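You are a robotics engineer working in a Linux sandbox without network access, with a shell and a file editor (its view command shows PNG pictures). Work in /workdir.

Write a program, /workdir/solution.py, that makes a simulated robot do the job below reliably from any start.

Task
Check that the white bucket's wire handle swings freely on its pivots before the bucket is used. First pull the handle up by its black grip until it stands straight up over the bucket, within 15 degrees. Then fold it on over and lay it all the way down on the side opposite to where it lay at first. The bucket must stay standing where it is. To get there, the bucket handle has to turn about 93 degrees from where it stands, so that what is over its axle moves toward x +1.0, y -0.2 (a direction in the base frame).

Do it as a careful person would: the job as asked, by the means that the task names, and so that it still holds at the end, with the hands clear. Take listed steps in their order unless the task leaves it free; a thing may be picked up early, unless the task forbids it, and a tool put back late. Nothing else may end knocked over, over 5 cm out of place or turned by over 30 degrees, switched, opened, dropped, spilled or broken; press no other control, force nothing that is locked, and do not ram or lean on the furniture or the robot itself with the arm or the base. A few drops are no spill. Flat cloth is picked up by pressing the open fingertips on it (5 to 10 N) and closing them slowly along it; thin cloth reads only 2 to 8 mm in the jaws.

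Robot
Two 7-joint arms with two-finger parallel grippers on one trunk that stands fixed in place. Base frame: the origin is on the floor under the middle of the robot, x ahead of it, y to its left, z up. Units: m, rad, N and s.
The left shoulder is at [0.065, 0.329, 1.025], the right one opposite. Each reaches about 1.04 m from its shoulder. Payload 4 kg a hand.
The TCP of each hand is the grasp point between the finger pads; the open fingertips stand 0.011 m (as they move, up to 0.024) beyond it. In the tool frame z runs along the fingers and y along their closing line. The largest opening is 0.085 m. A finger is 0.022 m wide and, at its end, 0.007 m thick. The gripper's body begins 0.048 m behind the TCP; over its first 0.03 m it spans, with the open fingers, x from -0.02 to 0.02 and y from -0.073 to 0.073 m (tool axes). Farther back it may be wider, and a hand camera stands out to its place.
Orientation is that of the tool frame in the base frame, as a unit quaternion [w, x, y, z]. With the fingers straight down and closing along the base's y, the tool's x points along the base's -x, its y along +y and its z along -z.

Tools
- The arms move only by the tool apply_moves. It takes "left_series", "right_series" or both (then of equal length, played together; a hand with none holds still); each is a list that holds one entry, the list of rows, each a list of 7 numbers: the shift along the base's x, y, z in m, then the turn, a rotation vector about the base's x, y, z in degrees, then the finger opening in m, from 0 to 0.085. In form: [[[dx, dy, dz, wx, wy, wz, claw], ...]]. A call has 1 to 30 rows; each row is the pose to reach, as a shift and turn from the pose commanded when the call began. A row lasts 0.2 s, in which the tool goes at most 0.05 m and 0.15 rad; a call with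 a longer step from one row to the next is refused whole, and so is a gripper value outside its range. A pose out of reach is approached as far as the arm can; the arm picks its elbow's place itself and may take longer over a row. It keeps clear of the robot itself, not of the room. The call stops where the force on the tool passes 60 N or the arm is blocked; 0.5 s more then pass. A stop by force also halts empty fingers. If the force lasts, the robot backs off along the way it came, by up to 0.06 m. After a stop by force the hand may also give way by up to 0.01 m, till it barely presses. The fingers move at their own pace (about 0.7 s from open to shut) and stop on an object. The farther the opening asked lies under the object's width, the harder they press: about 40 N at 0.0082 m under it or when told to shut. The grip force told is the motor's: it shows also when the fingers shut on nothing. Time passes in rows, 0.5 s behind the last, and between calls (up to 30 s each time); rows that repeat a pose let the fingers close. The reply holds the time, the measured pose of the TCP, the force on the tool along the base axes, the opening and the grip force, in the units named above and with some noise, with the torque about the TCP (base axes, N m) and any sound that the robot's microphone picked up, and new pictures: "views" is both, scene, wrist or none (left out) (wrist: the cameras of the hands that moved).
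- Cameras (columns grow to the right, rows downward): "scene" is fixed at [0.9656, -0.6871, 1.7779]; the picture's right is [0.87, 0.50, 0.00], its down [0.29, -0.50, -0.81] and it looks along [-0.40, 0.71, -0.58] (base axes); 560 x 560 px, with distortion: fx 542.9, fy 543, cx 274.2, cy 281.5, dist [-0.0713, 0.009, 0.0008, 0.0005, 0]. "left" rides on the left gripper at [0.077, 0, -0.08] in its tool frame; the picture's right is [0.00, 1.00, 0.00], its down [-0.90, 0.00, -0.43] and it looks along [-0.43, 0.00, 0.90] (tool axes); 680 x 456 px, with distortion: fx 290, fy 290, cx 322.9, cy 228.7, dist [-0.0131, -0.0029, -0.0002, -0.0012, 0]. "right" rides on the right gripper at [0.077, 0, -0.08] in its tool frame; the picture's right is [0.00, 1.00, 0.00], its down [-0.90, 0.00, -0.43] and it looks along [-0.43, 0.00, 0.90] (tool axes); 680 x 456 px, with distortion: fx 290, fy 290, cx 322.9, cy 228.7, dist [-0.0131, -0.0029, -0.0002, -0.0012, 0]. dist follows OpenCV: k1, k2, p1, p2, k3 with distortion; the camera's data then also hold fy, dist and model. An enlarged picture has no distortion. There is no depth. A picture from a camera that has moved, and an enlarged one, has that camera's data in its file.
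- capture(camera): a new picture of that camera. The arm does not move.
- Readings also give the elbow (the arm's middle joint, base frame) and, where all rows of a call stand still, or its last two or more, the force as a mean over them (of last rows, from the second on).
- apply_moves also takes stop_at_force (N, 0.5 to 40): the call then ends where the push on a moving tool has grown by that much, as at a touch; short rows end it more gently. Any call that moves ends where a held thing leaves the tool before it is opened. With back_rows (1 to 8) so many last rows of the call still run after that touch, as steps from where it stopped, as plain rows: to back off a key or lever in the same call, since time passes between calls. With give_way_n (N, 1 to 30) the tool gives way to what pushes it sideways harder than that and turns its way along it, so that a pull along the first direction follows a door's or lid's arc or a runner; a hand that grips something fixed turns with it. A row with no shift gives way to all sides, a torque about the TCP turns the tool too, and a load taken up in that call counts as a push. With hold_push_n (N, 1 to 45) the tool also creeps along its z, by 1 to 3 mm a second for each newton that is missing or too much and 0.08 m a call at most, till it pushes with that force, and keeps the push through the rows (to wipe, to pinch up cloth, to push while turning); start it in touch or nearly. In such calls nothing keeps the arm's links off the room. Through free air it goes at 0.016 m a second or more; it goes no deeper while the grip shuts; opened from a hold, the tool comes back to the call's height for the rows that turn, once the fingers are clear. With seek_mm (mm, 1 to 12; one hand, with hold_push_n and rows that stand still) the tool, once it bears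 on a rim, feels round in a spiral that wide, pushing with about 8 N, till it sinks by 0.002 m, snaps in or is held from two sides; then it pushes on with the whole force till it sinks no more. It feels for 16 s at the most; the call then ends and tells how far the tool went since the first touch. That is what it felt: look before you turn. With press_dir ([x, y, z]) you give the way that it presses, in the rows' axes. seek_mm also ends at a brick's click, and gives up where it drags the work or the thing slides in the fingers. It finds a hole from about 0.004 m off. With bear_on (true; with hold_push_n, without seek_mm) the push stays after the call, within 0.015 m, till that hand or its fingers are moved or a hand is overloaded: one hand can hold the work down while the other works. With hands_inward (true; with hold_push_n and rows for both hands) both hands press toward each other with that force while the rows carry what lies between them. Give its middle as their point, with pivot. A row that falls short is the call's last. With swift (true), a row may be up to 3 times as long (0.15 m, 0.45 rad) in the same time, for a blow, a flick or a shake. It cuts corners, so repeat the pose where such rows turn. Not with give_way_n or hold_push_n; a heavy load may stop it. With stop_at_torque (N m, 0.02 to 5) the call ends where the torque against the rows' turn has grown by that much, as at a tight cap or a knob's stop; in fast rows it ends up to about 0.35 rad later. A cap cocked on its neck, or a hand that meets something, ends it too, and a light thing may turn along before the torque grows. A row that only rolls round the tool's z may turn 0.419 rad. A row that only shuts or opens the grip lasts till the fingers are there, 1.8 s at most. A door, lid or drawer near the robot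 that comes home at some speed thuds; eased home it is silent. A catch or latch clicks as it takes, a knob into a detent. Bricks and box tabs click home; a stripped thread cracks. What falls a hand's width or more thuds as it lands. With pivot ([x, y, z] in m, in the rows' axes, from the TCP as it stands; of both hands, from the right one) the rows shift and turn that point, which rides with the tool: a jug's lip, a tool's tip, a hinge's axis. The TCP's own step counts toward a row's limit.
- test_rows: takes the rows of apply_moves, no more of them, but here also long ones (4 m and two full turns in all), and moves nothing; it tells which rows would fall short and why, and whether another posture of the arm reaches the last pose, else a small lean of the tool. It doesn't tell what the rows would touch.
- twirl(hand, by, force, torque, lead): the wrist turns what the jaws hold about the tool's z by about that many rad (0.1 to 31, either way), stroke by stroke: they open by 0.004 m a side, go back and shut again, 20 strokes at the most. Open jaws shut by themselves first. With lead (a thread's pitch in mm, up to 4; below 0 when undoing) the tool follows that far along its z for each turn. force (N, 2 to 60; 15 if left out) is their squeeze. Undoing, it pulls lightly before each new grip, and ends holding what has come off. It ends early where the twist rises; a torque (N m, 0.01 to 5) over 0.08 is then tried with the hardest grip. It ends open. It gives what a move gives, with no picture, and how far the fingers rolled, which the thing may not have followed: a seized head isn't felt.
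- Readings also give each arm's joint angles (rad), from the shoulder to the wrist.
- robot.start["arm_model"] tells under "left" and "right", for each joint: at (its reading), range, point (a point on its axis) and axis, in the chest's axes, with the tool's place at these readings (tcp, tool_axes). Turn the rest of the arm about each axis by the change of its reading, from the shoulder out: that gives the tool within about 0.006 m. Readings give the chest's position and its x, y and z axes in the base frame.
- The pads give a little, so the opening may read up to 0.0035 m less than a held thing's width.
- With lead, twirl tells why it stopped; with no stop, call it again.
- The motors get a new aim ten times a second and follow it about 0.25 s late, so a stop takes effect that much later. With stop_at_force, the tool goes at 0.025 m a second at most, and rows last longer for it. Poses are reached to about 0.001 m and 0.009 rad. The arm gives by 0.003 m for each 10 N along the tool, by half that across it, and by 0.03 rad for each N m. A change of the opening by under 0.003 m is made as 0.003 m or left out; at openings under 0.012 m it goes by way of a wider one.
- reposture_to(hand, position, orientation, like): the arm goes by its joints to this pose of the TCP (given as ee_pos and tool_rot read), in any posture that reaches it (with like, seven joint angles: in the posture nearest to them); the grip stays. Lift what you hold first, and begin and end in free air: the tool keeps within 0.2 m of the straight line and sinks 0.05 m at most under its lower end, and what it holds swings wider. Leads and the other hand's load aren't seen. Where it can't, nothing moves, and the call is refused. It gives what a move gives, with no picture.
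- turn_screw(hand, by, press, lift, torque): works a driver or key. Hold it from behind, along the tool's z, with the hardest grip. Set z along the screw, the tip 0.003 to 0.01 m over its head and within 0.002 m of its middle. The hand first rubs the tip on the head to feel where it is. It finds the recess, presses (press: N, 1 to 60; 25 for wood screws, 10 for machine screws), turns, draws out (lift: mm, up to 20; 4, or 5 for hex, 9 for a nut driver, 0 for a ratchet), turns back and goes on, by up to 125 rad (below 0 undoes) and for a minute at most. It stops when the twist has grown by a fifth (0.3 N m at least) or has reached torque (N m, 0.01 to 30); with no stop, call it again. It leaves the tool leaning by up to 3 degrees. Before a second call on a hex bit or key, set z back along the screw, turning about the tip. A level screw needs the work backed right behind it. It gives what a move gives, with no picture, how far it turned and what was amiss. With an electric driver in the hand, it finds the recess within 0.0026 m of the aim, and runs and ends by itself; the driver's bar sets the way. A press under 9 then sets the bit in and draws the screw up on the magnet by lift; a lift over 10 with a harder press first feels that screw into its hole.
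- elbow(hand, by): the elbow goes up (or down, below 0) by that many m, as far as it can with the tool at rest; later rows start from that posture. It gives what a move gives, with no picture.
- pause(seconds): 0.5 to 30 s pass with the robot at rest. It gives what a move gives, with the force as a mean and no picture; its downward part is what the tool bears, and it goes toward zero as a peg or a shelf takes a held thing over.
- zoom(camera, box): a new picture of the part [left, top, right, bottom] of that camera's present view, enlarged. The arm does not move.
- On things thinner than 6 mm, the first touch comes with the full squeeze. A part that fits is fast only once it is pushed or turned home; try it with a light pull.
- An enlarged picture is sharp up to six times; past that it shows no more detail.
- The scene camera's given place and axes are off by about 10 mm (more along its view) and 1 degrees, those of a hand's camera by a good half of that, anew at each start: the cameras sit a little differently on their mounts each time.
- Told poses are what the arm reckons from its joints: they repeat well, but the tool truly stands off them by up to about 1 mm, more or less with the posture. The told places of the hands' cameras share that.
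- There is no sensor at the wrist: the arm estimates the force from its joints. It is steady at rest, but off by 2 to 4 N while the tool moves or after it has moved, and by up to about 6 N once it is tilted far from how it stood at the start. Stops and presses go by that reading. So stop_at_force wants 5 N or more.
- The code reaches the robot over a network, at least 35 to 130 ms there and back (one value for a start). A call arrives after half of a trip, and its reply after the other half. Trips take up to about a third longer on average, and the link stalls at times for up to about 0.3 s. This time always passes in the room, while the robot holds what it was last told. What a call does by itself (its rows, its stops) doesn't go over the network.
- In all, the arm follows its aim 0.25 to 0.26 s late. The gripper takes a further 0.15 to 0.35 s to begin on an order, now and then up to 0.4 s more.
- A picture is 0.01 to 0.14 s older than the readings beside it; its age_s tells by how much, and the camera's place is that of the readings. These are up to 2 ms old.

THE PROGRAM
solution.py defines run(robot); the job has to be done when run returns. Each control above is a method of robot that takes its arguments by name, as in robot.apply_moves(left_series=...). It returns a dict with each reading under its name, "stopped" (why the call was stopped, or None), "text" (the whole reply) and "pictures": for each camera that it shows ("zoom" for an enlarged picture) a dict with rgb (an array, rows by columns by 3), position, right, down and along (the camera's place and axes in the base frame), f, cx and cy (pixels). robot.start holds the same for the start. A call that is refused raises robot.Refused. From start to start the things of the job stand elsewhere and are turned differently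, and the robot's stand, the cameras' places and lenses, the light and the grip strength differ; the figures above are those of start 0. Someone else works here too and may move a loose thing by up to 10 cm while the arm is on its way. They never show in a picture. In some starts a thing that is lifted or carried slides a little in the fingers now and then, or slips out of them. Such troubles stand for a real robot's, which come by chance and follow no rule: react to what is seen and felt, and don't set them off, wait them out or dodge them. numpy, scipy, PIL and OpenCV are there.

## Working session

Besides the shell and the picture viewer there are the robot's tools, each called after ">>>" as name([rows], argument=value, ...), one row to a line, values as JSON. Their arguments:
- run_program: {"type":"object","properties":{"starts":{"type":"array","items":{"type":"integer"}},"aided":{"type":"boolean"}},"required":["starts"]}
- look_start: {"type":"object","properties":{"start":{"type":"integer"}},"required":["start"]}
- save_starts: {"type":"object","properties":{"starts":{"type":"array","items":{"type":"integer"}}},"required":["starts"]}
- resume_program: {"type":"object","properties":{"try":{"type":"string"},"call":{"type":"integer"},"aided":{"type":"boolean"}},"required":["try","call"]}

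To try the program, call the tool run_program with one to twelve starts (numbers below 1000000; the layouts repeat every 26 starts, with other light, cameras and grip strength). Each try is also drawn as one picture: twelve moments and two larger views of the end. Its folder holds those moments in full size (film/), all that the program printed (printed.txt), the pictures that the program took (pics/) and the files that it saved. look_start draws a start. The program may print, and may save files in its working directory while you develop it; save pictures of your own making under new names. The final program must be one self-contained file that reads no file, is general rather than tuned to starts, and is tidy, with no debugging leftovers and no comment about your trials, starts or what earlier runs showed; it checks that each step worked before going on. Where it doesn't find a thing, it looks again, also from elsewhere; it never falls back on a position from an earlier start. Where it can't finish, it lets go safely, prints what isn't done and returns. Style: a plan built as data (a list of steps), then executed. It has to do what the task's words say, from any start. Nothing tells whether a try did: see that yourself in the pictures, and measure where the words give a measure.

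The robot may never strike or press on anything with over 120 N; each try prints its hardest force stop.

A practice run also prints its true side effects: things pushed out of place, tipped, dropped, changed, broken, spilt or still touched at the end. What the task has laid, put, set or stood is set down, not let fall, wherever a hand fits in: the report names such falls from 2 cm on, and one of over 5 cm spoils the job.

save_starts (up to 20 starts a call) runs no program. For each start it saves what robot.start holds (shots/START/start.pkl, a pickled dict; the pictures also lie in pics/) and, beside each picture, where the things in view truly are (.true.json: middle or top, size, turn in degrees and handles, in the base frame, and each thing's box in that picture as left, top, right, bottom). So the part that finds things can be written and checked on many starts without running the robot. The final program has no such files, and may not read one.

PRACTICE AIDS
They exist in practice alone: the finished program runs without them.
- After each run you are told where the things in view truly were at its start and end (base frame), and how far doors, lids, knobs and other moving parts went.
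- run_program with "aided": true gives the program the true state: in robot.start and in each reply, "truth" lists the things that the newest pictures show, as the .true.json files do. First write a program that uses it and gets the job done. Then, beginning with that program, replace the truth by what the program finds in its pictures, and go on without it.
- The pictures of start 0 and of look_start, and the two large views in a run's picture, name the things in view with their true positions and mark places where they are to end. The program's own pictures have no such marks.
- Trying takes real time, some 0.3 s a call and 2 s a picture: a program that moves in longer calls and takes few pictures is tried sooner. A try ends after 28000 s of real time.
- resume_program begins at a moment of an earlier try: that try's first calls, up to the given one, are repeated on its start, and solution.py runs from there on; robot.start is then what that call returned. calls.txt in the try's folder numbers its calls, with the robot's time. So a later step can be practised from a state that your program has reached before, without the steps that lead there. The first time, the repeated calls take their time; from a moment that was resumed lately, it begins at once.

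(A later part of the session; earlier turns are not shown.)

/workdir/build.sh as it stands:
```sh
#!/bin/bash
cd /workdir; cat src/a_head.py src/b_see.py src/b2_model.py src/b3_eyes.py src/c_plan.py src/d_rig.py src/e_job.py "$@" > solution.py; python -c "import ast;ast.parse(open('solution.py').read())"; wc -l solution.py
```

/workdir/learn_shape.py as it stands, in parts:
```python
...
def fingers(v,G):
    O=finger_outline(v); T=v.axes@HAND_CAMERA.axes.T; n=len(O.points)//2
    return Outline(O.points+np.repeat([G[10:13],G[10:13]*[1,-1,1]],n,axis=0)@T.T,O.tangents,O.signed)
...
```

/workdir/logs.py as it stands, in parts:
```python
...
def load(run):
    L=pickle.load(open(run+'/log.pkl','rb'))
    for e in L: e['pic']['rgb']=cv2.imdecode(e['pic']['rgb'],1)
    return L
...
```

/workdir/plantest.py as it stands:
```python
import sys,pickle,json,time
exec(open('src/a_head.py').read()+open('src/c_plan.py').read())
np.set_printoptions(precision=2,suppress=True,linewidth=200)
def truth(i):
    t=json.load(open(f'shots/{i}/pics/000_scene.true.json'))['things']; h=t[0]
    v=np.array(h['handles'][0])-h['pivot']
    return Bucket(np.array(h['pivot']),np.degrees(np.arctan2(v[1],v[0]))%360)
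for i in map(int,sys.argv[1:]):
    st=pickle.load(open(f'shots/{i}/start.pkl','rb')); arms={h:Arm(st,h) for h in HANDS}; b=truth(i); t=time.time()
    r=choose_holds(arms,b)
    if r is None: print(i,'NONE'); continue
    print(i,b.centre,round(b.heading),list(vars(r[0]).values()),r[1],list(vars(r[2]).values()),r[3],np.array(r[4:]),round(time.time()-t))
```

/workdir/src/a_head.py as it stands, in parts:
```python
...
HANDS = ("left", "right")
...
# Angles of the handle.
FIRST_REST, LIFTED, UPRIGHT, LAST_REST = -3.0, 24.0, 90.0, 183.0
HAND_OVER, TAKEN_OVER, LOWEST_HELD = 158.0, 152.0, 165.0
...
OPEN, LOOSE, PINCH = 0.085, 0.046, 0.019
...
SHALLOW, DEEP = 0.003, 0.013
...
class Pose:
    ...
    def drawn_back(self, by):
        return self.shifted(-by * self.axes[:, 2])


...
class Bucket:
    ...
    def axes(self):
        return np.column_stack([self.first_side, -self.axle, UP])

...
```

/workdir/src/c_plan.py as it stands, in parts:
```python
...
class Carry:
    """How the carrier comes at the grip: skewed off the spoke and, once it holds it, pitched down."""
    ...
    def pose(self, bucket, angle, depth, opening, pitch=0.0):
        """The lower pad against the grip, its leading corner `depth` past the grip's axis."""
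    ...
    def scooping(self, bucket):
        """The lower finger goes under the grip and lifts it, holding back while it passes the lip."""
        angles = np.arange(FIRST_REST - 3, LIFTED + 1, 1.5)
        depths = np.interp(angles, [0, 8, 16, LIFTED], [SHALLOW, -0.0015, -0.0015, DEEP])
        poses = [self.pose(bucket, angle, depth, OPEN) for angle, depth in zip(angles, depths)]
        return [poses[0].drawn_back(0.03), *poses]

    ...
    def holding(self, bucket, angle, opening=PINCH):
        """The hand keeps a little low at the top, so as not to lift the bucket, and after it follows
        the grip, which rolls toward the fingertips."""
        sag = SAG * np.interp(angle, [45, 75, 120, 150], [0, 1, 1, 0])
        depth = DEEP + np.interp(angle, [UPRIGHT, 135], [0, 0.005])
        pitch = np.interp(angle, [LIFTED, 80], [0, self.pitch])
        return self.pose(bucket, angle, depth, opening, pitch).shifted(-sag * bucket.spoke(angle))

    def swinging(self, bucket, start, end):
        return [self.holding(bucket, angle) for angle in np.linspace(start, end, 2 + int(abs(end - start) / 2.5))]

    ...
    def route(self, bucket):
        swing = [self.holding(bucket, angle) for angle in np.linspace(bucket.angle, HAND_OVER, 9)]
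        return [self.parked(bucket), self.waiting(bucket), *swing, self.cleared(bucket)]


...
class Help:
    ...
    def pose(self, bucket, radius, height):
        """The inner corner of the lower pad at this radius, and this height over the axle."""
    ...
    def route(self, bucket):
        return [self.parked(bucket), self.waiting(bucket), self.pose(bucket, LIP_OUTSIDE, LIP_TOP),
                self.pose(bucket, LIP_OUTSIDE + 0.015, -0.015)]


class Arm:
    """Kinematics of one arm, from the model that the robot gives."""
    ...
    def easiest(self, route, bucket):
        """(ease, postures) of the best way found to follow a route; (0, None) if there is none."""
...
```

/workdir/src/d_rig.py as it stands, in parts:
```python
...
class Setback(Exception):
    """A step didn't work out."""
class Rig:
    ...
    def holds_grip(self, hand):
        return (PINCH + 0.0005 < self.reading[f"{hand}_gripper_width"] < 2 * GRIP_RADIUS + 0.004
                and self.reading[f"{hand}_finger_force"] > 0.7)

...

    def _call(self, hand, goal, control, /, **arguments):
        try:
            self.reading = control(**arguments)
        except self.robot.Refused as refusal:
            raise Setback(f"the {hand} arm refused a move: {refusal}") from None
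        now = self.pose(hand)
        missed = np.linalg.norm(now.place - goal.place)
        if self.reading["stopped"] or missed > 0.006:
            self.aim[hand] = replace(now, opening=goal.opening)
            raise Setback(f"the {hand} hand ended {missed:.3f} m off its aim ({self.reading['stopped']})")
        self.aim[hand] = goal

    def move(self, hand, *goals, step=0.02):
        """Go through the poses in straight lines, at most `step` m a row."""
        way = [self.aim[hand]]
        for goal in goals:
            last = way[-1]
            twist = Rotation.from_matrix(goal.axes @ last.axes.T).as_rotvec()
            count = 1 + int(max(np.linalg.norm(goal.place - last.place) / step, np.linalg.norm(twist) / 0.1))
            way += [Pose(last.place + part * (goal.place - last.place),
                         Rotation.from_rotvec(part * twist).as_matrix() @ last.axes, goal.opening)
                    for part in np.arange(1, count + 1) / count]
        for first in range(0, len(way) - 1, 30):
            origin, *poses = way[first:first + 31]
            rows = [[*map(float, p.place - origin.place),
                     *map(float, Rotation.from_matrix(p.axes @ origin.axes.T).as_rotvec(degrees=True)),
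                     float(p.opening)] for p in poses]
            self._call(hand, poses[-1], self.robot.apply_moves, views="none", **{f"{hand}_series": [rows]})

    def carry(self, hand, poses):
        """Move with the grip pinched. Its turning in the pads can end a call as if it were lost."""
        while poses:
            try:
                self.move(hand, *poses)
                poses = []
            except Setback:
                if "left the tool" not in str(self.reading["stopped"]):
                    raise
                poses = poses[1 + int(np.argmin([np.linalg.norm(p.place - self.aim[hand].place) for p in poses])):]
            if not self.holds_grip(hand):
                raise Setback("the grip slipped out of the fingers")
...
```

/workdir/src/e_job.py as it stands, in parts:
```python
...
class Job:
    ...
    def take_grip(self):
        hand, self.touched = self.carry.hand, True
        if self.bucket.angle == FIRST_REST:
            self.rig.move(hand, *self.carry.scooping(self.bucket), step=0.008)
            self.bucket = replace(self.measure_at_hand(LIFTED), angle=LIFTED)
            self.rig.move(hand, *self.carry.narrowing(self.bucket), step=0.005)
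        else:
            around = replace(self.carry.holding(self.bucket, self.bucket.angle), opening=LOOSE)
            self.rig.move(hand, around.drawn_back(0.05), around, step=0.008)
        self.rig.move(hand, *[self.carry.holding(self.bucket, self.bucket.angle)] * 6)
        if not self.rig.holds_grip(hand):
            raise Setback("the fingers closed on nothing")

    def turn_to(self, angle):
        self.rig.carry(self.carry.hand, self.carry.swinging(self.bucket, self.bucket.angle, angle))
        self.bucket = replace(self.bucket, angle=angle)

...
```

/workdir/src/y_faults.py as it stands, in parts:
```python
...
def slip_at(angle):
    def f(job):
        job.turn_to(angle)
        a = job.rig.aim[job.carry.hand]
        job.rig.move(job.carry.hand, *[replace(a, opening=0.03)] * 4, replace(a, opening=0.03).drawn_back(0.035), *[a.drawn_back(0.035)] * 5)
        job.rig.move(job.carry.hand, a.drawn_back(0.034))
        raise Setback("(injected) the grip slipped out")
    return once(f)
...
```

```bash
cd /workdir && python - <<'EOF'
s=open('src/a_head.py').read()
s=s.replace("-3.0, 24.0, 90.0, 183.0","-3.0, 42.0, 90.0, 183.0"); open('src/a_head.py','w').write(s)
s=open('src/c_plan.py').read()
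s=s.replace("np.interp(angles, [0, 8, 16, LIFTED], [SHALLOW, -0.0015, -0.0015, DEEP])","np.interp(angles, [0, 8, 27, LIFTED], [SHALLOW, 0.0005, 0.0005, DEEP])")
s=s.replace('''        """The lower finger goes under the grip and lifts it, holding back while it passes the lip."""''','''        """The lower finger goes under the grip and lifts it. It holds back while it passes the lip, and
        goes deeper only once the handle is steep enough for the grip to slide on it."""''')
s=s.replace("the grip, which rolls toward the fingertips.","the grip, which rolls deeper into the fingers.").replace("[LIFTED, 80], [0, self.pitch]","[LIFTED, UPRIGHT], [0, self.pitch]")
open('src/c_plan.py','w').write(s)
s=open('src/d_rig.py').read()
old=s[s.index("    def _call("):]
new='''    def _call(self, hand, goal, control, /, **arguments):
        """Whether the hand got there. The grip's turning in the pads can end a call as if it were lost."""
        try:
            self.reading = control(**arguments)
        except self.robot.Refused as refusal:
            raise Setback(f"the {hand} arm refused a move: {refusal}") from None
        now, stopped = replace(self.pose(hand), opening=goal.opening), self.reading["stopped"]
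        missed = np.linalg.norm(now.place - goal.place)
        self.aim[hand] = now if stopped or missed > 0.006 else goal
        if goal.opening == PINCH and not self.holds_grip(hand):
            raise Setback("the grip isn't in the fingers")
        if self.aim[hand] is now and "left the tool" not in str(stopped):
            raise Setback(f"the {hand} hand ended {missed:.3f} m off its aim ({stopped or 'out of reach'})")
        return not stopped

    def move(self, hand, *goals, step=0.02):
        """Go through the poses in straight lines, at most `step` m a row."""
        way = []
        for last, goal in zip((self.aim[hand], *goals), goals):
            twist = Rotation.from_matrix(goal.axes @ last.axes.T).as_rotvec()
            count = 1 + int(max(np.linalg.norm(goal.place - last.place) / step, np.linalg.norm(twist) / 0.1))
            way += [Pose(last.place + part * (goal.place - last.place),
                         Rotation.from_rotvec(part * twist).as_matrix() @ last.axes, goal.opening)
                    for part in np.arange(1, count + 1) / count]
        while way:
            origin, poses = self.aim[hand], way[:30]
            rows = [[*map(float, p.place - origin.place),
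                     *map(float, Rotation.from_matrix(p.axes @ origin.axes.T).as_rotvec(degrees=True)),
                     float(p.opening)] for p in poses]
            if self._call(hand, poses[-1], self.robot.apply_moves, views="none", **{f"{hand}_series": [rows]}):
                way = way[len(poses):]
            else:
                way = way[1 + np.argmin([np.linalg.norm(p.place - self.aim[hand].place) for p in poses]):]

    def swing(self, hand, goal, joints):
        """Go by the joints to a pose in free air, ending in about this posture."""
        x, y, z, w = Rotation.from_matrix(goal.axes).as_quat().tolist()
        self._call(hand, replace(goal, opening=self.aim[hand].opening), self.robot.reposture_to, hand=hand,
                   position=goal.place.tolist(), orientation=[w, x, y, z], like=joints.tolist())
'''
s=s.replace(old,new); open('src/d_rig.py','w').write(s)
s=open('src/e_job.py').read()
s=s.replace('''        if not self.rig.holds_grip(hand):
            raise Setback("the fingers closed on nothing")
''','')
s=s.replace("self.rig.carry(self.carry.hand, self.carry.swinging(","self.rig.move(self.carry.hand, *self.carry.swinging(")
open('src/e_job.py','w').write(s)
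s=open('src/y_faults.py').read()
s=s.replace('''        job.rig.move(job.carry.hand, *[replace(a, opening=0.03)] * 4, replace(a, opening=0.03).drawn_back(0.035), *[a.drawn_back(0.035)] * 5)
        job.rig.move(job.carry.hand, a.drawn_back(0.034))
        raise Setback("(injected) the grip slipped out")''','''        job.rig.move(job.carry.hand, *[replace(a, opening=0.03)] * 4, replace(a, opening=0.03).drawn_back(0.04), *[a.drawn_back(0.04)] * 5, step=0.01)''')
open('src/y_faults.py','w').write(s)
EOF
cat > easetest.py <<'EOF'
exec(open('plantest.py').read().split("for i in map")[0])
for i in map(int,sys.argv[1:]):
    st=pickle.load(open(f'shots/{i}/start.pkl','rb')); arms={h:Arm(st,h) for h in HANDS}; b=truth(i)
    for h in HANDS:
        for p in (26,14):
            for c in (1,-1):
                print(i,h,p,c,np.array([arms[h].easiest(Carry(h,sk,p,c).route(b),b)[0] for sk in (-42,-30,-15,0,15,30,42)]))
EOF
python easetest.py 3 14 18; python plantest.py $(seq 0 25) | sed 's/\[[^]]*\..*\?\] \[/[/' | cut -c1-10 >/dev/null; python plantest.py $(seq 0 25) | grep -o "^[0-9]* \|\['[^]]*\]" | paste - - -
```

```text
3 left 26 1 [0.98 0.55 0.   0.   0.   0.31 0.72]
3 left 26 -1 [0.93 0.55 0.   0.   0.   0.3  0.72]
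3 left 14 1 [0.14 0.31 0.08 0.   0.   0.3  0.14]
3 left 14 -1 [0.14 0.31 0.06 0.   0.   0.31 0.14]
3 right 26 1 [0.   0.   0.   0.   0.76 0.94 0.81]
3 right 26 -1 [0.   0.   0.   0.   0.77 0.94 0.99]
3 right 14 1 [0.   0.   0.   0.   0.43 0.31 0.16]
3 right 14 -1 [0.   0.   0.   0.   0.43 0.31 0.14]
14 left 26 1 [0.61 0.   0.   0.   0.   0.81 0.6 ]
14 left 26 -1 [0.6  0.1  0.   0.   0.   0.82 0.75]
14 left 14 1 [0.14 0.23 0.   0.   0.31 0.31 0.14]
14 left 14 -1 [0.14 0.2  0.   0.   0.32 0.31 0.14]
14 right 26 1 [0. 0. 0. 0. 0. 0. 0.]
14 right 26 -1 [0.   0.   0.   0.   0.   0.   0.88]
14 right 14 1 [0.   0.   0.   0.   0.42 0.31 0.14]
14 right 14 -1 [0.   0.   0.   0.   0.42 0.31 0.14]
18 left 26 1 [0.98 0.   0.   0.2  0.15 0.86 0.  ]
18 left 26 -1 [0.98 0.2  0.05 0.   0.   0.86 0.  ]
18 left 14 1 [0.14 0.31 0.22 0.2  0.41 0.31 0.14]
18 left 14 -1 [0.14 0.31 0.23 0.08 0.41 0.31 0.14]
18 right 26 1 [0.   0.   0.   0.   0.   1.   0.92]
18 right 26 -1 [0.   0.   0.   0.   0.   1.   0.98]
18 right 14 1 [0.   0.   0.   0.   0.42 0.31 0.17]
18 right 14 -1 [0.   0.   0.   0.   0.42 0.31 0.15]
0 	['left', 0, 26, 1]	['right', -1, 48, 22, 10.0]
1 	['right', 0, 26, -1]	['left', 1, 55, 22, 10.0]
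2 	['right', -15, 26, -1]	['left', 1, 48, 35, 10.0]
3 	['left', -42, 26, 1]	['right', -1, 48, 35, 10.0]
4 	['right', 15, 26, -1]	['left', 1, 55, 22, 10.0]
5 	['right', 0, 26, -1]	['left', 1, 48, 22, 10.0]
6 	['left', 15, 26, 1]	['right', -1, 48, 35, 10.0]
7 	['right', 0, 14, -1]	['left', 1, 48, 35, 10.0]
8 	['left', 0, 26, 1]	['right', -1, 48, 22, 10.0]
9 	['left', 15, 26, 1]	['right', -1, 55, 35, 10.0]
10 	['right', 0, 26, -1]	['left', 1, 48, 35, 10.0]
11 	['left', 15, 26, 1]	['right', -1, 55, 35, 10.0]
12 	['left', 15, 26, 1]	['right', -1, 55, 22, 10.0]
13 	['right', -15, 26, -1]	['left', 1, 48, 35, 10.0]
14 	['left', -42, 26, 1]	['right', -1, 48, 22, 10.0]
15 	['right', 30, 26, 1]	['left', 1, 48, 35, 10.0]
16 	['right', -15, 26, -1]	['left', 1, 48, 35, 10.0]
17 	['left', 15, 26, 1]	['right', -1, 48, 35, 10.0]
18 	['left', -42, 26, -1]	['right', -1, 48, 22, 10.0]
19 	['left', 30, 26, 1]	['right', -1, 48, 50, 10.0]
20 	['right', -15, 26, -1]	['left', 1, 55, 35, 10.0]
21 	['right', -15, 26, -1]	['left', 1, 48, 35, 10.0]
22 	['left', 15, 26, 1]	['right', -1, 55, 35, 10.0]
23 	['left', 15, 26, 1]	['right', -1, 55, 22, 10.0]
24 	['left', 15, 26, 1]	['right', -1, 48, 35, 10.0]
25 	['left', 0, 26, 1]	['right', -1, 48, 22, 10.0]
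```

```bash
cd /workdir && ls && wc -l src/* && cat build.sh && cat src/a_head.py src/c_plan.py src/d_rig.py src/e_job.py
```

```text
ang_test.py
build.sh
cam.py
common.py
easetest.py
exp.py
eyes_test.py
fingers.npy
kin.py
learn_fingers.py
learn_shape.py
ledge.py
logs.py
mock.py
mont.py
ov.py
ov2.py
pics
plantest.py
runs
search_test.py
short.sh
shots
solution.py
src
start0
thr2_test.py
thr_test.py
vis.py
  110 src/a_head.py
   87 src/b2_model.py
  118 src/b3_eyes.py
   99 src/b_see.py
  226 src/c_plan.py
   69 src/d_rig.py
  229 src/e_job.py
  109 src/x_aided.py
   97 src/x_dev.py
   55 src/y_faults.py
    8 src/z1.py
 1207 total
#!/bin/bash
cd /workdir; cat src/a_head.py src/b_see.py src/b2_model.py src/b3_eyes.py src/c_plan.py src/d_rig.py src/e_job.py "$@" > solution.py; python -c "import ast;ast.parse(open('solution.py').read())"; wc -l solution.py
"""Swing a bucket's wire handle up, over and down onto the other side.

One hand (the carrier) pinches the black grip lightly, so that it can turn between the pads,
stands the handle upright and folds it on over. The rim keeps those fingers from going all the
way down, so the other hand (the helper) puts a fingertip under the wire and eases it home.

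The handle's angle is in degrees: 0 is level on its first side, 90 upright, 180 level opposite.
"""
import itertools
from contextlib import suppress
from dataclasses import dataclass, field, replace

import cv2
import numpy as np
from scipy.ndimage import map_coordinates
from scipy.optimize import least_squares
from scipy.spatial.transform import Rotation

UP = np.array([0.0, 0.0, 1.0])
HANDS = ("left", "right")
CAMERAS = ("scene", *HANDS)
WORK_ZONE = np.array([[0.35, -0.6, 0.75], [1.15, 0.6, 1.45]])
# Places for the left hand's camera to look from (the right one's are mirrored): x, y, height over the axle.
LOOKOUTS = ((0.36, 0.36, 0.27), (0.38, 0.24, 0.33), (0.46, 0.44, 0.31))

# The bucket, in m from the middle of the handle's axle.
ARC = 0.1448
GRIP_RADIUS = 0.0102
WIRE_RADIUS = 0.002
LIP_OUTSIDE = 0.1385
LIP_TOP = 0.020
FOOT = -0.245

# Angles of the handle.
FIRST_REST, LIFTED, UPRIGHT, LAST_REST = -3.0, 42.0, 90.0, 183.0
HAND_OVER, TAKEN_OVER, LOWEST_HELD = 158.0, 152.0, 165.0

# The fingers: openings, half a pad's width, and how far the fingertips go past the grip's axis.
OPEN, LOOSE, PINCH = 0.085, 0.046, 0.019
PAD_HALF = 0.011
SHALLOW, DEEP = 0.003, 0.013
SAG = 0.001


def unit(v):
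    return np.asarray(v, float) / np.linalg.norm(v)


def turn(axis, degrees):
    return Rotation.from_rotvec(np.radians(degrees) * np.asarray(axis)).as_matrix()


def cos(degrees):
    return np.cos(np.radians(degrees))


def sin(degrees):
    return np.sin(np.radians(degrees))


def tool_axes(along, camera_side):
    """Tool frame whose fingers point `along`, with the hand's camera toward `camera_side`."""
    z = unit(along)
    x = unit(camera_side - z * (camera_side @ z))
    return np.column_stack([x, np.cross(z, x), z])


def fingertip(opening):
    """How far the fingertips stand beyond the TCP."""
    return 0.011 + 0.013 * np.sqrt(max(0.0, 1 - (opening / OPEN) ** 2))


@dataclass(frozen=True)
class Pose:
    place: np.ndarray
    axes: np.ndarray
    opening: float = OPEN

    def shifted(self, by):
        return replace(self, place=self.place + by)

    def drawn_back(self, by):
        return self.shifted(-by * self.axes[:, 2])


@dataclass(frozen=True)
class Bucket:
    centre: np.ndarray
    heading: float
    angle: float = FIRST_REST

    @property
    def first_side(self):
        return np.array([cos(self.heading), sin(self.heading), 0.0])

    @property
    def axle(self):
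        return np.cross(self.first_side, UP)

    @property
    def axes(self):
        return np.column_stack([self.first_side, -self.axle, UP])

    def spoke(self, angle):
        return self.first_side * cos(angle) + UP * sin(angle)

    def grip(self, angle):
        return self.centre + ARC * self.spoke(angle)


# ---------------------------------------------------------------- where the hands go

def lookout(hand, place, centre):
    """The pose that puts a hand's camera at one of the LOOKOUTS, facing the bucket."""
    camera = np.array(place) * [1, 1 if hand == "left" else -1, 1] + centre[2] * UP
    sight = unit(centre - camera)
    axes = tool_axes(turn(unit(np.cross(sight, UP)), 25) @ sight, UP)
    return Pose(camera - axes @ HAND_CAMERA.place, axes)


@dataclass(frozen=True)
class Carry:
    """How the carrier comes at the grip: skewed off the spoke and, once it holds it, pitched down."""
    hand: str
    skew: float
    pitch: float
    camera_side: int

    def pose(self, bucket, angle, depth, opening, pitch=0.0):
        """The lower pad against the grip, its leading corner `depth` past the grip's axis."""
        tilt = turn(bucket.axle, pitch)
        along = bucket.axle * sin(self.skew) - bucket.first_side * cos(self.skew)
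        axes = tilt @ tool_axes(along, self.camera_side * np.cross(UP, along))
        past = (depth - PAD_HALF * abs(sin(self.skew))) / cos(self.skew)
        aim = bucket.grip(angle) - 0.015 * sin(self.skew) * bucket.axle
        rise = max(0.0, opening / 2 - GRIP_RADIUS) * (tilt @ UP)
        return Pose(aim + rise + axes[:, 2] * (past - fingertip(opening)), axes, opening)

    def waiting(self, bucket):
        return self.pose(bucket, bucket.angle - 3, SHALLOW, OPEN, self.pitch).drawn_back(0.05)

    def parked(self, bucket, height=0.15):
        return self.waiting(bucket).shifted(height * cos(bucket.angle) * UP)

    def scooping(self, bucket):
        """The lower finger goes under the grip and lifts it. It holds back while it passes the lip, and
        goes deeper only once the handle is steep enough for the grip to slide on it."""
        angles = np.arange(FIRST_REST - 3, LIFTED + 1, 1.5)
        depths = np.interp(angles, [0, 8, 27, LIFTED], [SHALLOW, 0.0005, 0.0005, DEEP])
        poses = [self.pose(bucket, angle, depth, OPEN) for angle, depth in zip(angles, depths)]
        return [poses[0].drawn_back(0.03), *poses]

    def narrowing(self, bucket):
        return [self.pose(bucket, LIFTED, DEEP, opening) for opening in np.linspace(OPEN, 0.026, 16)]

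    def holding(self, bucket, angle, opening=PINCH):
        """The hand keeps a little low at the top, so as not to lift the bucket, and after it follows
        the grip, which rolls deeper into the fingers."""
        sag = SAG * np.interp(angle, [45, 75, 120, 150], [0, 1, 1, 0])
        depth = DEEP + np.interp(angle, [UPRIGHT, 135], [0, 0.005])
        pitch = np.interp(angle, [LIFTED, UPRIGHT], [0, self.pitch])
        return self.pose(bucket, angle, depth, opening, pitch).shifted(-sag * bucket.spoke(angle))

    def swinging(self, bucket, start, end):
        return [self.holding(bucket, angle) for angle in np.linspace(start, end, 2 + int(abs(end - start) / 2.5))]

    def cleared(self, bucket):
        return self.holding(bucket, HAND_OVER, LOOSE).drawn_back(0.08).shifted(0.03 * UP)

    def route(self, bucket):
        swing = [self.holding(bucket, angle) for angle in np.linspace(bucket.angle, HAND_OVER, 9)]
        return [self.parked(bucket), self.waiting(bucket), *swing, self.cleared(bucket)]


@dataclass(frozen=True)
class Help:
    """Where the helper's lower fingertip meets the wire: `round_by` degrees from the grip."""
    hand: str
    side: int
    round_by: float
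    slant: float
    pitch: float = 10.0

    def outward(self, bucket):
        return self.side * bucket.axle * sin(self.round_by) - bucket.first_side * cos(self.round_by)

    def wire_height(self, angle):
        return ARC * cos(self.round_by) * sin(angle) - WIRE_RADIUS

    def pose(self, bucket, radius, height):
        """The inner corner of the lower pad at this radius, and this height over the axle."""
        out = self.outward(bucket)
        onward = self.side * np.cross(out, UP)
        level = onward * cos(self.slant) - out * sin(self.slant)
        along = level * cos(self.pitch) - UP * sin(self.pitch)
        axes = tool_axes(along, out * cos(self.slant) + onward * sin(self.slant))
        above = UP * cos(self.pitch) + level * sin(self.pitch)
        corner = bucket.centre + radius * out + height * UP
        return Pose(corner + PAD_HALF * axes[:, 0] - fingertip(OPEN) * along + OPEN / 2 * above, axes)

    def under_wire(self, bucket, angle, nudge):
        """The corner moves with its spot on the wire; at the hand-over it is `nudge` inside the lip's edge."""
        drift = ARC * cos(self.round_by) * (cos(angle) - cos(HAND_OVER)) * bucket.first_side
        return self.pose(bucket, LIP_OUTSIDE - nudge, self.wire_height(angle)).shifted(drift)

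    def waiting(self, bucket):
        return self.pose(bucket, LIP_OUTSIDE + 0.04, LIP_TOP).drawn_back(0.06)

    def parked(self, bucket):
        return self.waiting(bucket).drawn_back(0.06).shifted(0.12 * UP)

    def route(self, bucket):
        return [self.parked(bucket), self.waiting(bucket), self.pose(bucket, LIP_OUTSIDE, LIP_TOP),
                self.pose(bucket, LIP_OUTSIDE + 0.015, -0.015)]


class Arm:
    """Kinematics of one arm, from the model that the robot gives."""
    HAND_BALLS = np.array([[0, 0, -0.06, 0.045], [0, 0, -0.13, 0.045], [0, 0, -0.19, 0.046],
                           [0, 0, -0.25, 0.046], [0.077, 0, -0.095, 0.03]])
    RADII = np.r_[HAND_BALLS[:, 3], np.full(9, 0.055)]

    def __init__(self, start, hand):
        model = start["arm_model"][hand]
        chest, chest_axes = np.array(start["chest position"]), np.array(start["chest axes"]).T
        self.at, self.range = np.array(model["at"]), np.array(model["range"])
        self.points = chest + np.array(model["point"]) @ chest_axes.T
        self.axes = np.array([unit(chest_axes @ a) for a in model["axis"]])
        self.tcp = chest + chest_axes @ model["tcp"]
        self.tool = Rotation.from_matrix(chest_axes @ np.array(model["tool_axes"]).T).as_matrix()
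        self.shoulder = self.points[1]
        self.hand_length = np.linalg.norm(self.points[5] - self.tcp)
        self.reach = sum(np.linalg.norm(self.points[i + 2] - self.points[i]) for i in (1, 3))

    def forward(self, joints):
        """The tool's pose, and each joint's place and axis."""
        rot, shift = np.eye(3), np.zeros(3)
        points, axes = np.empty((7, 3)), np.empty((7, 3))
        for i, change in enumerate(joints - self.at):
            points[i], axes[i] = rot @ self.points[i] + shift, rot @ self.axes[i]
            rot = rot @ cv2.Rodrigues(self.axes[i] * change)[0]
            shift = points[i] - rot @ self.points[i]
        return Pose(rot @ self.tcp + shift, rot @ self.tool), points, axes

    def solve(self, goal, joints):
        """Joint angles for a pose, sought from the given ones; None if there are none."""
        for _ in range(30):
            now, points, axes = self.forward(joints)
            error = np.r_[goal.place - now.place, 0.3 * cv2.Rodrigues(goal.axes @ now.axes.T)[0][:, 0]]
            if np.linalg.norm(error) < 5e-4:
                return joints
            jacobian = np.r_[np.cross(axes, now.place - points).T, 0.3 * axes.T]
            step = jacobian.T @ np.linalg.solve(jacobian @ jacobian.T + 1e-4 * np.eye(6), error)
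            joints = np.clip(joints + step * min(1, 0.4 / np.abs(step).max()), *self.range.T)
        return None

    def balls(self, joints):
        """Centres of the balls (of RADII) that cover the hand, forearm and upper arm."""
        tool, points, _ = self.forward(joints)
        return np.r_[tool.place + self.HAND_BALLS[:, :3] @ tool.axes.T,
                     np.linspace(points[5], points[3], 5), np.linspace(points[3], points[1], 5)[1:]]

    def blockers(self, joints, tool, own_camera):
        """Balls (x, y, z, radius) over as much of the arm as can be in a camera's way."""
        y = tool.opening / 2 + 0.005
        fingers = np.array([ball for s in (1, -1) for ball in
                            [(0, s * y, z, 0.016) for z in np.array([-0.003, -0.019, -0.035]) + fingertip(tool.opening)]
                            + [(0, s * (y / 2 + 0.035), z, 0.028) for z in (-0.04, -0.06)]])
        fingers = np.c_[tool.place + fingers[:, :3] @ tool.axes.T, fingers[:, 3]]
        return fingers if own_camera else np.r_[fingers, np.c_[self.balls(joints), self.RADII + 0.005]]

    def follow(self, route, joints):
        """The postures along a route from a first guess; None if it can't be followed."""
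        postures = []
        for goal in route:
            joints = self.solve(goal, joints)
            if joints is None or (postures and np.abs(joints - postures[-1]).max() > 1.0):
                return None
            postures.append(joints)
        return np.array(postures)

    def ease(self, postures, bucket):
        """Up to 1: how far postures keep from joint ends, a straight wrist, bucket, counter and trunk."""
        balls = np.array([self.balls(q) for q in postures])
        off = balls - bucket.centre
        beside = np.linalg.norm(off[..., :2], axis=-1) - LIP_OUTSIDE
        room = np.hypot(np.maximum(beside, 0), np.maximum(off[..., 2] - LIP_TOP, 0)) - self.RADII
        return min(1.0, np.minimum(postures - self.range[:, 0], self.range[:, 1] - postures).min() / 0.45,
                   np.abs(postures[:, 5]).min() / 0.4, room.min() / 0.012,
                   (off[:, :10, 2] - FOOT - 0.10).min() / 0.12,
                   (np.linalg.norm(balls[..., :2], axis=-1).min() - 0.12) / 0.08)

    def easiest(self, route, bucket):
        """(ease, postures) of the best way found to follow a route; (0, None) if there is none."""
        best = 0.0, None
        wrists = [p.place - self.hand_length * p.axes[:, 2] for p in route]
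        if np.linalg.norm(np.array(wrists) - self.shoulder, axis=1).max() > self.reach - 0.005:
            return best
        for swivel, roll, bend in itertools.product((0.0, -0.7, 0.7), (-1.2, 1.2), (-1.0, 1.0)):
            postures = self.follow(route, np.array([-swivel, 0.5, swivel, 1.5, roll, bend, 0.0]))
            ease = 0.0 if postures is None else self.ease(postures, bucket)
            if ease > best[0]:
                best = ease, postures
            if ease >= 1:
                break
        return best


def choose_holds(arms, bucket):
    """The best pair of ways for carrier and helper, each with the posture that it begins in."""
    def rated(ways, cost):
        found = []
        for way in ways:
            ease, postures = arms[way.hand].easiest(way.route(bucket), bucket)
            if ease > 0.2:
                balls = np.array([arms[way.hand].balls(q) for q in postures])
                found.append((ease - cost(way), way, postures[0], balls))
        return found

    def gap(a, b):
        return (np.linalg.norm(a[:, None, :, None] - b[None, :, None], axis=-1)
                - Arm.RADII[:, None] - Arm.RADII).min()

    carries = rated([Carry(*c) for c in itertools.product(HANDS, (0, -15, 15, -30, 30, -42, 42), (26, 14), (1, -1))],
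                    lambda c: (c.skew / 60) ** 2 + (26 - c.pitch) / 120)
    helps = rated([Help(*h) for h in itertools.product(HANDS, (1, -1), (48, 55), (22, 35, 50))],
< truncated lines 371-383 >
class Setback(Exception):
    """A step didn't work out."""


class Rig:
    """The robot's hands, moved by absolute poses, and its cameras."""

    def __init__(self, robot):
        self.robot, self.reading = robot, robot.start
        self.arms = {hand: Arm(robot.start, hand) for hand in HANDS}
        self.aim = {hand: self.pose(hand) for hand in HANDS}

    def pose(self, hand):
        w, x, y, z = self.reading[f"{hand}_tool_rot"]
        return Pose(np.array(self.reading[f"{hand}_ee_pos"]), Rotation.from_quat([x, y, z, w]).as_matrix(),
                    min(OPEN, self.reading[f"{hand}_gripper_width"]))

    def holds_grip(self, hand):
        return (PINCH + 0.0005 < self.reading[f"{hand}_gripper_width"] < 2 * GRIP_RADIUS + 0.004
                and self.reading[f"{hand}_finger_force"] > 0.7)

    def view(self, camera):
        blockers = [arm.blockers(np.array(self.reading[f"{hand}_joint angles"]), self.pose(hand), hand == camera)
                    for hand, arm in self.arms.items()]
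        return View(camera, self.robot.capture(camera=camera)["pictures"][camera], np.concatenate(blockers))

    def _call(self, hand, goal, control, /, **arguments):
        """Whether the hand got there. The grip's turning in the pads can end a call as if it were lost."""
        try:
            self.reading = control(**arguments)
        except self.robot.Refused as refusal:
            raise Setback(f"the {hand} arm refused a move: {refusal}") from None
        now, stopped = replace(self.pose(hand), opening=goal.opening), self.reading["stopped"]
        missed = np.linalg.norm(now.place - goal.place)
        self.aim[hand] = now if stopped or missed > 0.006 else goal
        if goal.opening == PINCH and not self.holds_grip(hand):
            raise Setback("the grip isn't in the fingers")
        if self.aim[hand] is now and "left the tool" not in str(stopped):
            raise Setback(f"the {hand} hand ended {missed:.3f} m off its aim ({stopped or 'out of reach'})")
        return not stopped

    def move(self, hand, *goals, step=0.02):
        """Go through the poses in straight lines, at most `step` m a row."""
        way = []
        for last, goal in zip((self.aim[hand], *goals), goals):
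            twist = Rotation.from_matrix(goal.axes @ last.axes.T).as_rotvec()
            count = 1 + int(max(np.linalg.norm(goal.place - last.place) / step, np.linalg.norm(twist) / 0.1))
            way += [Pose(last.place + part * (goal.place - last.place),
                         Rotation.from_rotvec(part * twist).as_matrix() @ last.axes, goal.opening)
                    for part in np.arange(1, count + 1) / count]
        while way:
            origin, poses = self.aim[hand], way[:30]
            rows = [[*map(float, p.place - origin.place),
                     *map(float, Rotation.from_matrix(p.axes @ origin.axes.T).as_rotvec(degrees=True)),
                     float(p.opening)] for p in poses]
            if self._call(hand, poses[-1], self.robot.apply_moves, views="none", **{f"{hand}_series": [rows]}):
                way = way[len(poses):]
            else:
                way = way[1 + np.argmin([np.linalg.norm(p.place - self.aim[hand].place) for p in poses]):]

    def swing(self, hand, goal, joints):
        """Go by the joints to a pose in free air, ending in about this posture."""
        x, y, z, w = Rotation.from_matrix(goal.axes).as_quat().tolist()
        self._call(hand, replace(goal, opening=self.aim[hand].opening), self.robot.reposture_to, hand=hand,
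                   position=goal.place.tolist(), orientation=[w, x, y, z], like=joints.tolist())


# ---------------------------------------------------------------- the job

class Job:
    """The steps of the job. Each checks its result and raises Setback where that is wanting."""

    def __init__(self, robot):
        self.rig, self.eyes = Rig(robot), Eyes()
        self.lookouts = itertools.cycle(LOOKOUTS)
        self.bucket = self.carry = self.help = None
        self.views = []
        self.hands_near = []
        self.nudge = 0.0
        self.touched = self.stood_upright = self.laid_over = False

    def refine(self, *cameras):
        """Add new pictures to those that place the bucket, provided that it hasn't been moved."""
        views, mounts = [self.rig.view(camera) for camera in cameras], self.eyes.mounts
        fitted = self.eyes.fit([(view, self.bucket) for view in self.views] +
                               [(view, self.eyes.spot(view, self.bucket, whole_outline).bucket) for view in views],
                               whole_outline)
        worst = min(self.eyes.match([view], fitted, whole_outline, width=2) for view in views)
        if worst.score < 0.55 or np.linalg.norm(fitted.centre - self.bucket.centre) > 0.008:
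            self.eyes.mounts = mounts
            raise Setback("the bucket isn't where it was seen")
        self.bucket, self.views = fitted, self.views + views

    def measure(self, angles, cameras, turns=(0,)):
        """The bucket as it stands now, with its handle at whichever of the angles these cameras show."""
        for _ in range(2):
            views = {camera: self.rig.view(camera) for camera in CAMERAS}
            body = self.eyes.track(views.values(), replace(self.bucket, angle=np.median(angles)))
            grip = self.eyes.find_grip([views[camera] for camera in cameras],
                                       [Bucket(body.bucket.centre, self.bucket.heading + by, angle)
                                        for by in turns for angle in angles])
            if body.score > 0.5 and grip.score > 0.45:
                return grip.bucket
        raise Setback("the pictures don't show the bucket and its grip where they should be")

    def measure_at_hand(self, angle):
        """The same, with the grip between the carrier's fingers at about this angle."""
        return self.measure(angle + np.arange(-10, 10.1, 0.5), [self.carry.hand])

    def learn_mounts(self):
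        for hand in HANDS:
            if self.bucket is None and hand not in self.eyes.finger_views:
                self.rig.move(hand, replace(self.rig.aim[hand], opening=OPEN).shifted(np.array([-0.02, 0, 0.11])))
                self.eyes.calibrate(self.rig.view(hand))

    def look_round(self):
        """(view, bucket) for each camera that shows the bucket, with the hands at the next lookouts."""
        match, place = self.eyes.search(self.rig.view("scene"), WORK_ZONE), next(self.lookouts)
        guess = match.bucket if match.score > 0.6 else Bucket(WORK_ZONE.mean(axis=0), 0.0)
        for hand in HANDS:
            pose = lookout(hand, place, guess.centre)
            _, postures = self.rig.arms[hand].easiest([pose], guess)
            if postures is None:
                raise Setback(f"the {hand} arm doesn't reach its lookout")
            self.rig.swing(hand, pose, postures[0])
        sightings, zone = [], WORK_ZONE
        for view in map(self.rig.view, CAMERAS):
            if view.camera in HANDS and view.camera not in self.eyes.finger_views:
                self.eyes.calibrate(view)
            match = self.eyes.search(view, zone)
            if match.score > 0.6:
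                sightings.append((view, match.bucket))
                zone = match.bucket.centre + [[-0.08], [0.08]]
        return sightings

    def survey(self):
        sightings = self.look_round()
        if len(sightings) < 2:
            raise Setback("fewer than two cameras show the bucket")
        self.views = [view for view, _ in sightings]
        body = self.eyes.fit(sightings, rough_outline)
        if self.touched:
            headings, angles = self.bucket.heading + np.arange(-60, 61, 2), (FIRST_REST, 87, UPRIGHT, 93, LAST_REST)
        else:
            headings, angles = np.arange(0, 360, 2), (FIRST_REST,)
        grip = self.eyes.find_grip(self.views, [Bucket(body.centre, h, a) for h in headings for a in angles])
        if grip.score < 0.55:
            raise Setback("the pictures don't show the grip")
        self.bucket = self.eyes.fit([(view, grip.bucket) for view in self.views], whole_outline)
        self.laid_over = self.bucket.angle == LAST_REST

    def approach(self):
        holds = choose_holds(self.rig.arms, self.bucket)
        if holds is None:
            raise Setback("the arms don't reach all of the handle's way")
        self.carry, carry_posture, self.help, help_posture = holds
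        self.rig.swing(self.help.hand, self.help.parked(self.bucket), help_posture)
        self.rig.swing(self.carry.hand, self.carry.parked(self.bucket), carry_posture)
        self.refine(*HANDS)
        self.hands_near = [self.carry]
        for height in (0.06, 0.0):
            self.rig.move(self.carry.hand, self.carry.parked(self.bucket, height))
            self.refine(self.carry.hand)

    def take_grip(self):
        hand, self.touched = self.carry.hand, True
        if self.bucket.angle == FIRST_REST:
            self.rig.move(hand, *self.carry.scooping(self.bucket), step=0.008)
            self.bucket = replace(self.measure_at_hand(LIFTED), angle=LIFTED)
            self.rig.move(hand, *self.carry.narrowing(self.bucket), step=0.005)
        else:
            around = replace(self.carry.holding(self.bucket, self.bucket.angle), opening=LOOSE)
            self.rig.move(hand, around.drawn_back(0.05), around, step=0.008)
        self.rig.move(hand, *[self.carry.holding(self.bucket, self.bucket.angle)] * 6)

    def turn_to(self, angle):
        self.rig.move(self.carry.hand, *self.carry.swinging(self.bucket, self.bucket.angle, angle))
        self.bucket = replace(self.bucket, angle=angle)

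    def stand_upright(self):
        aim = UPRIGHT
        for _ in range(3):
            self.turn_to(aim)
            lean = self.measure(UPRIGHT + np.arange(-25, 26), CAMERAS).angle - UPRIGHT
            if abs(lean) <= 7:
                self.rig.robot.pause(seconds=1.5)
                self.stood_upright = True
                return
            aim -= lean
        raise Setback(f"the handle leans by {abs(lean):.0f} degrees")

    def fold_over(self):
        self.turn_to(HAND_OVER)

    def loosen(self):
        """Open the carrier's fingers a little, leaving the grip lying on the lower one."""
        openings = [*np.arange(0.023, LOOSE, 0.004), LOOSE, LOOSE, LOOSE]
        self.rig.move(self.carry.hand, *[self.carry.holding(self.bucket, HAND_OVER, o) for o in openings])

    def get_under_wire(self):
        """The helper's finger slides up the lip, which puts it under the wire, and lifts that a little."""
        hand = self.help.hand
        self.hands_near.append(self.help)
        for self.nudge in (0.002, 0.004, 0.006):
            self.rig.move(hand, self.help.waiting(self.bucket))
            self.bucket = replace(self.measure_at_hand(HAND_OVER), angle=HAND_OVER)
            self.rig.move(hand, self.help.pose(self.bucket, LIP_OUTSIDE + 0.012, 0.015), step=0.01)
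            rising = [self.help.under_wire(self.bucket, angle, self.nudge) for angle in (HAND_OVER, TAKEN_OVER)]
            self.rig.move(hand, self.help.pose(self.bucket, LIP_OUTSIDE - self.nudge, 0.015), *rising, step=0.003)
            if self.measure_at_hand(HAND_OVER).angle < (HAND_OVER + TAKEN_OVER) / 2:
                return
            self.rig.move(hand, self.rig.aim[hand].shifted(0.03 * self.help.outward(self.bucket)), step=0.005)
        raise Setback("the wire didn't rise with the finger")

    def hand_over(self):
        self.loosen()
        lowest = self.carry.holding(self.bucket, LOWEST_HELD, LOOSE)
        try:
            self.get_under_wire()
        except Setback as setback:
            print(f"The other hand could not take over ({setback}); the handle is let go as low as the rim allows.")
            self.withdraw(self.help)
            self.rig.move(self.carry.hand, lowest, step=0.004)
        self.withdraw(self.carry)

    def lay_down(self):
        if self.help in self.hands_near:
            angles = np.arange(TAKEN_OVER, LAST_REST + 6, 1.2)
            self.rig.move(self.help.hand, *[self.help.under_wire(self.bucket, a, self.nudge) for a in angles])
            self.withdraw(self.help)
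        angle = self.measure(LAST_REST - np.arange(0, 31), CAMERAS, turns=range(-6, 7, 2)).angle
        if angle < LAST_REST - 5:
            raise Setback(f"the handle is still {LAST_REST - angle:.0f} degrees short of lying down")
        self.laid_over = True

    def withdraw(self, way):
        """Take a hand out from under the handle and park it."""
        here = self.rig.aim[way.hand]
        if way is self.carry:
            out = here.drawn_back(0.06)
            onward = [out.shifted(UP * max(0.0, self.bucket.centre[2] + 0.15 - out.place[2]))]
        else:
            out, onward = here.shifted(0.03 * way.outward(self.bucket)), [way.waiting(self.bucket)]
        self.rig.move(way.hand, out, step=0.006)
        self.rig.move(way.hand, *onward, way.parked(replace(self.bucket, angle=FIRST_REST)))
        self.hands_near.remove(way)

    def put_back(self):
        """Lower a pinched handle to its first rest again."""
        self.turn_to(LIFTED)
        self.rig.move(self.carry.hand, *self.carry.narrowing(self.bucket)[::-1], step=0.005)
        self.rig.move(self.carry.hand, *self.carry.scooping(self.bucket)[::-1], step=0.008)

    def let_go(self):
        """After a setback: set down what is held and take the hands away from the bucket."""
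        with suppress(Setback):
            if self.hands_near and self.rig.holds_grip(self.carry.hand):
                self.put_back()
        for way in list(self.hands_near):
            with suppress(Setback):
                here = self.rig.aim[way.hand]
                self.rig.move(way.hand, *[replace(here, opening=max(here.opening, LOOSE))] * 3)
                self.withdraw(way)


PLAN = (
    ("learn how the hand cameras sit", Job.learn_mounts),
    ("find the bucket and its grip", Job.survey),
    ("bring the hands up to the bucket", Job.approach),
    ("take the handle by its grip", Job.take_grip),
    ("stand the handle upright", Job.stand_upright),
    ("fold the handle over", Job.fold_over),
    ("pass the handle to the other hand", Job.hand_over),
    ("lay the handle down on the other side", Job.lay_down),
)
ATTEMPTS = 6


def run(robot):
    job = Job(robot)
    for _ in range(ATTEMPTS):
        steps = list(PLAN)
        try:
            while steps and not job.laid_over:
                steps[0][1](job)
                steps.pop(0)
        except Setback as setback:
            print(f"Could not {steps[0][0]}: {setback}.")
            job.let_go()
        if job.laid_over:
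            print("The handle lies on the other side." if job.stood_upright else
                  "The handle lies on the other side, but went over before it was seen to stand upright.")
            return
    print("Not done: " + "; ".join(name for name, _ in steps) + ".")
```

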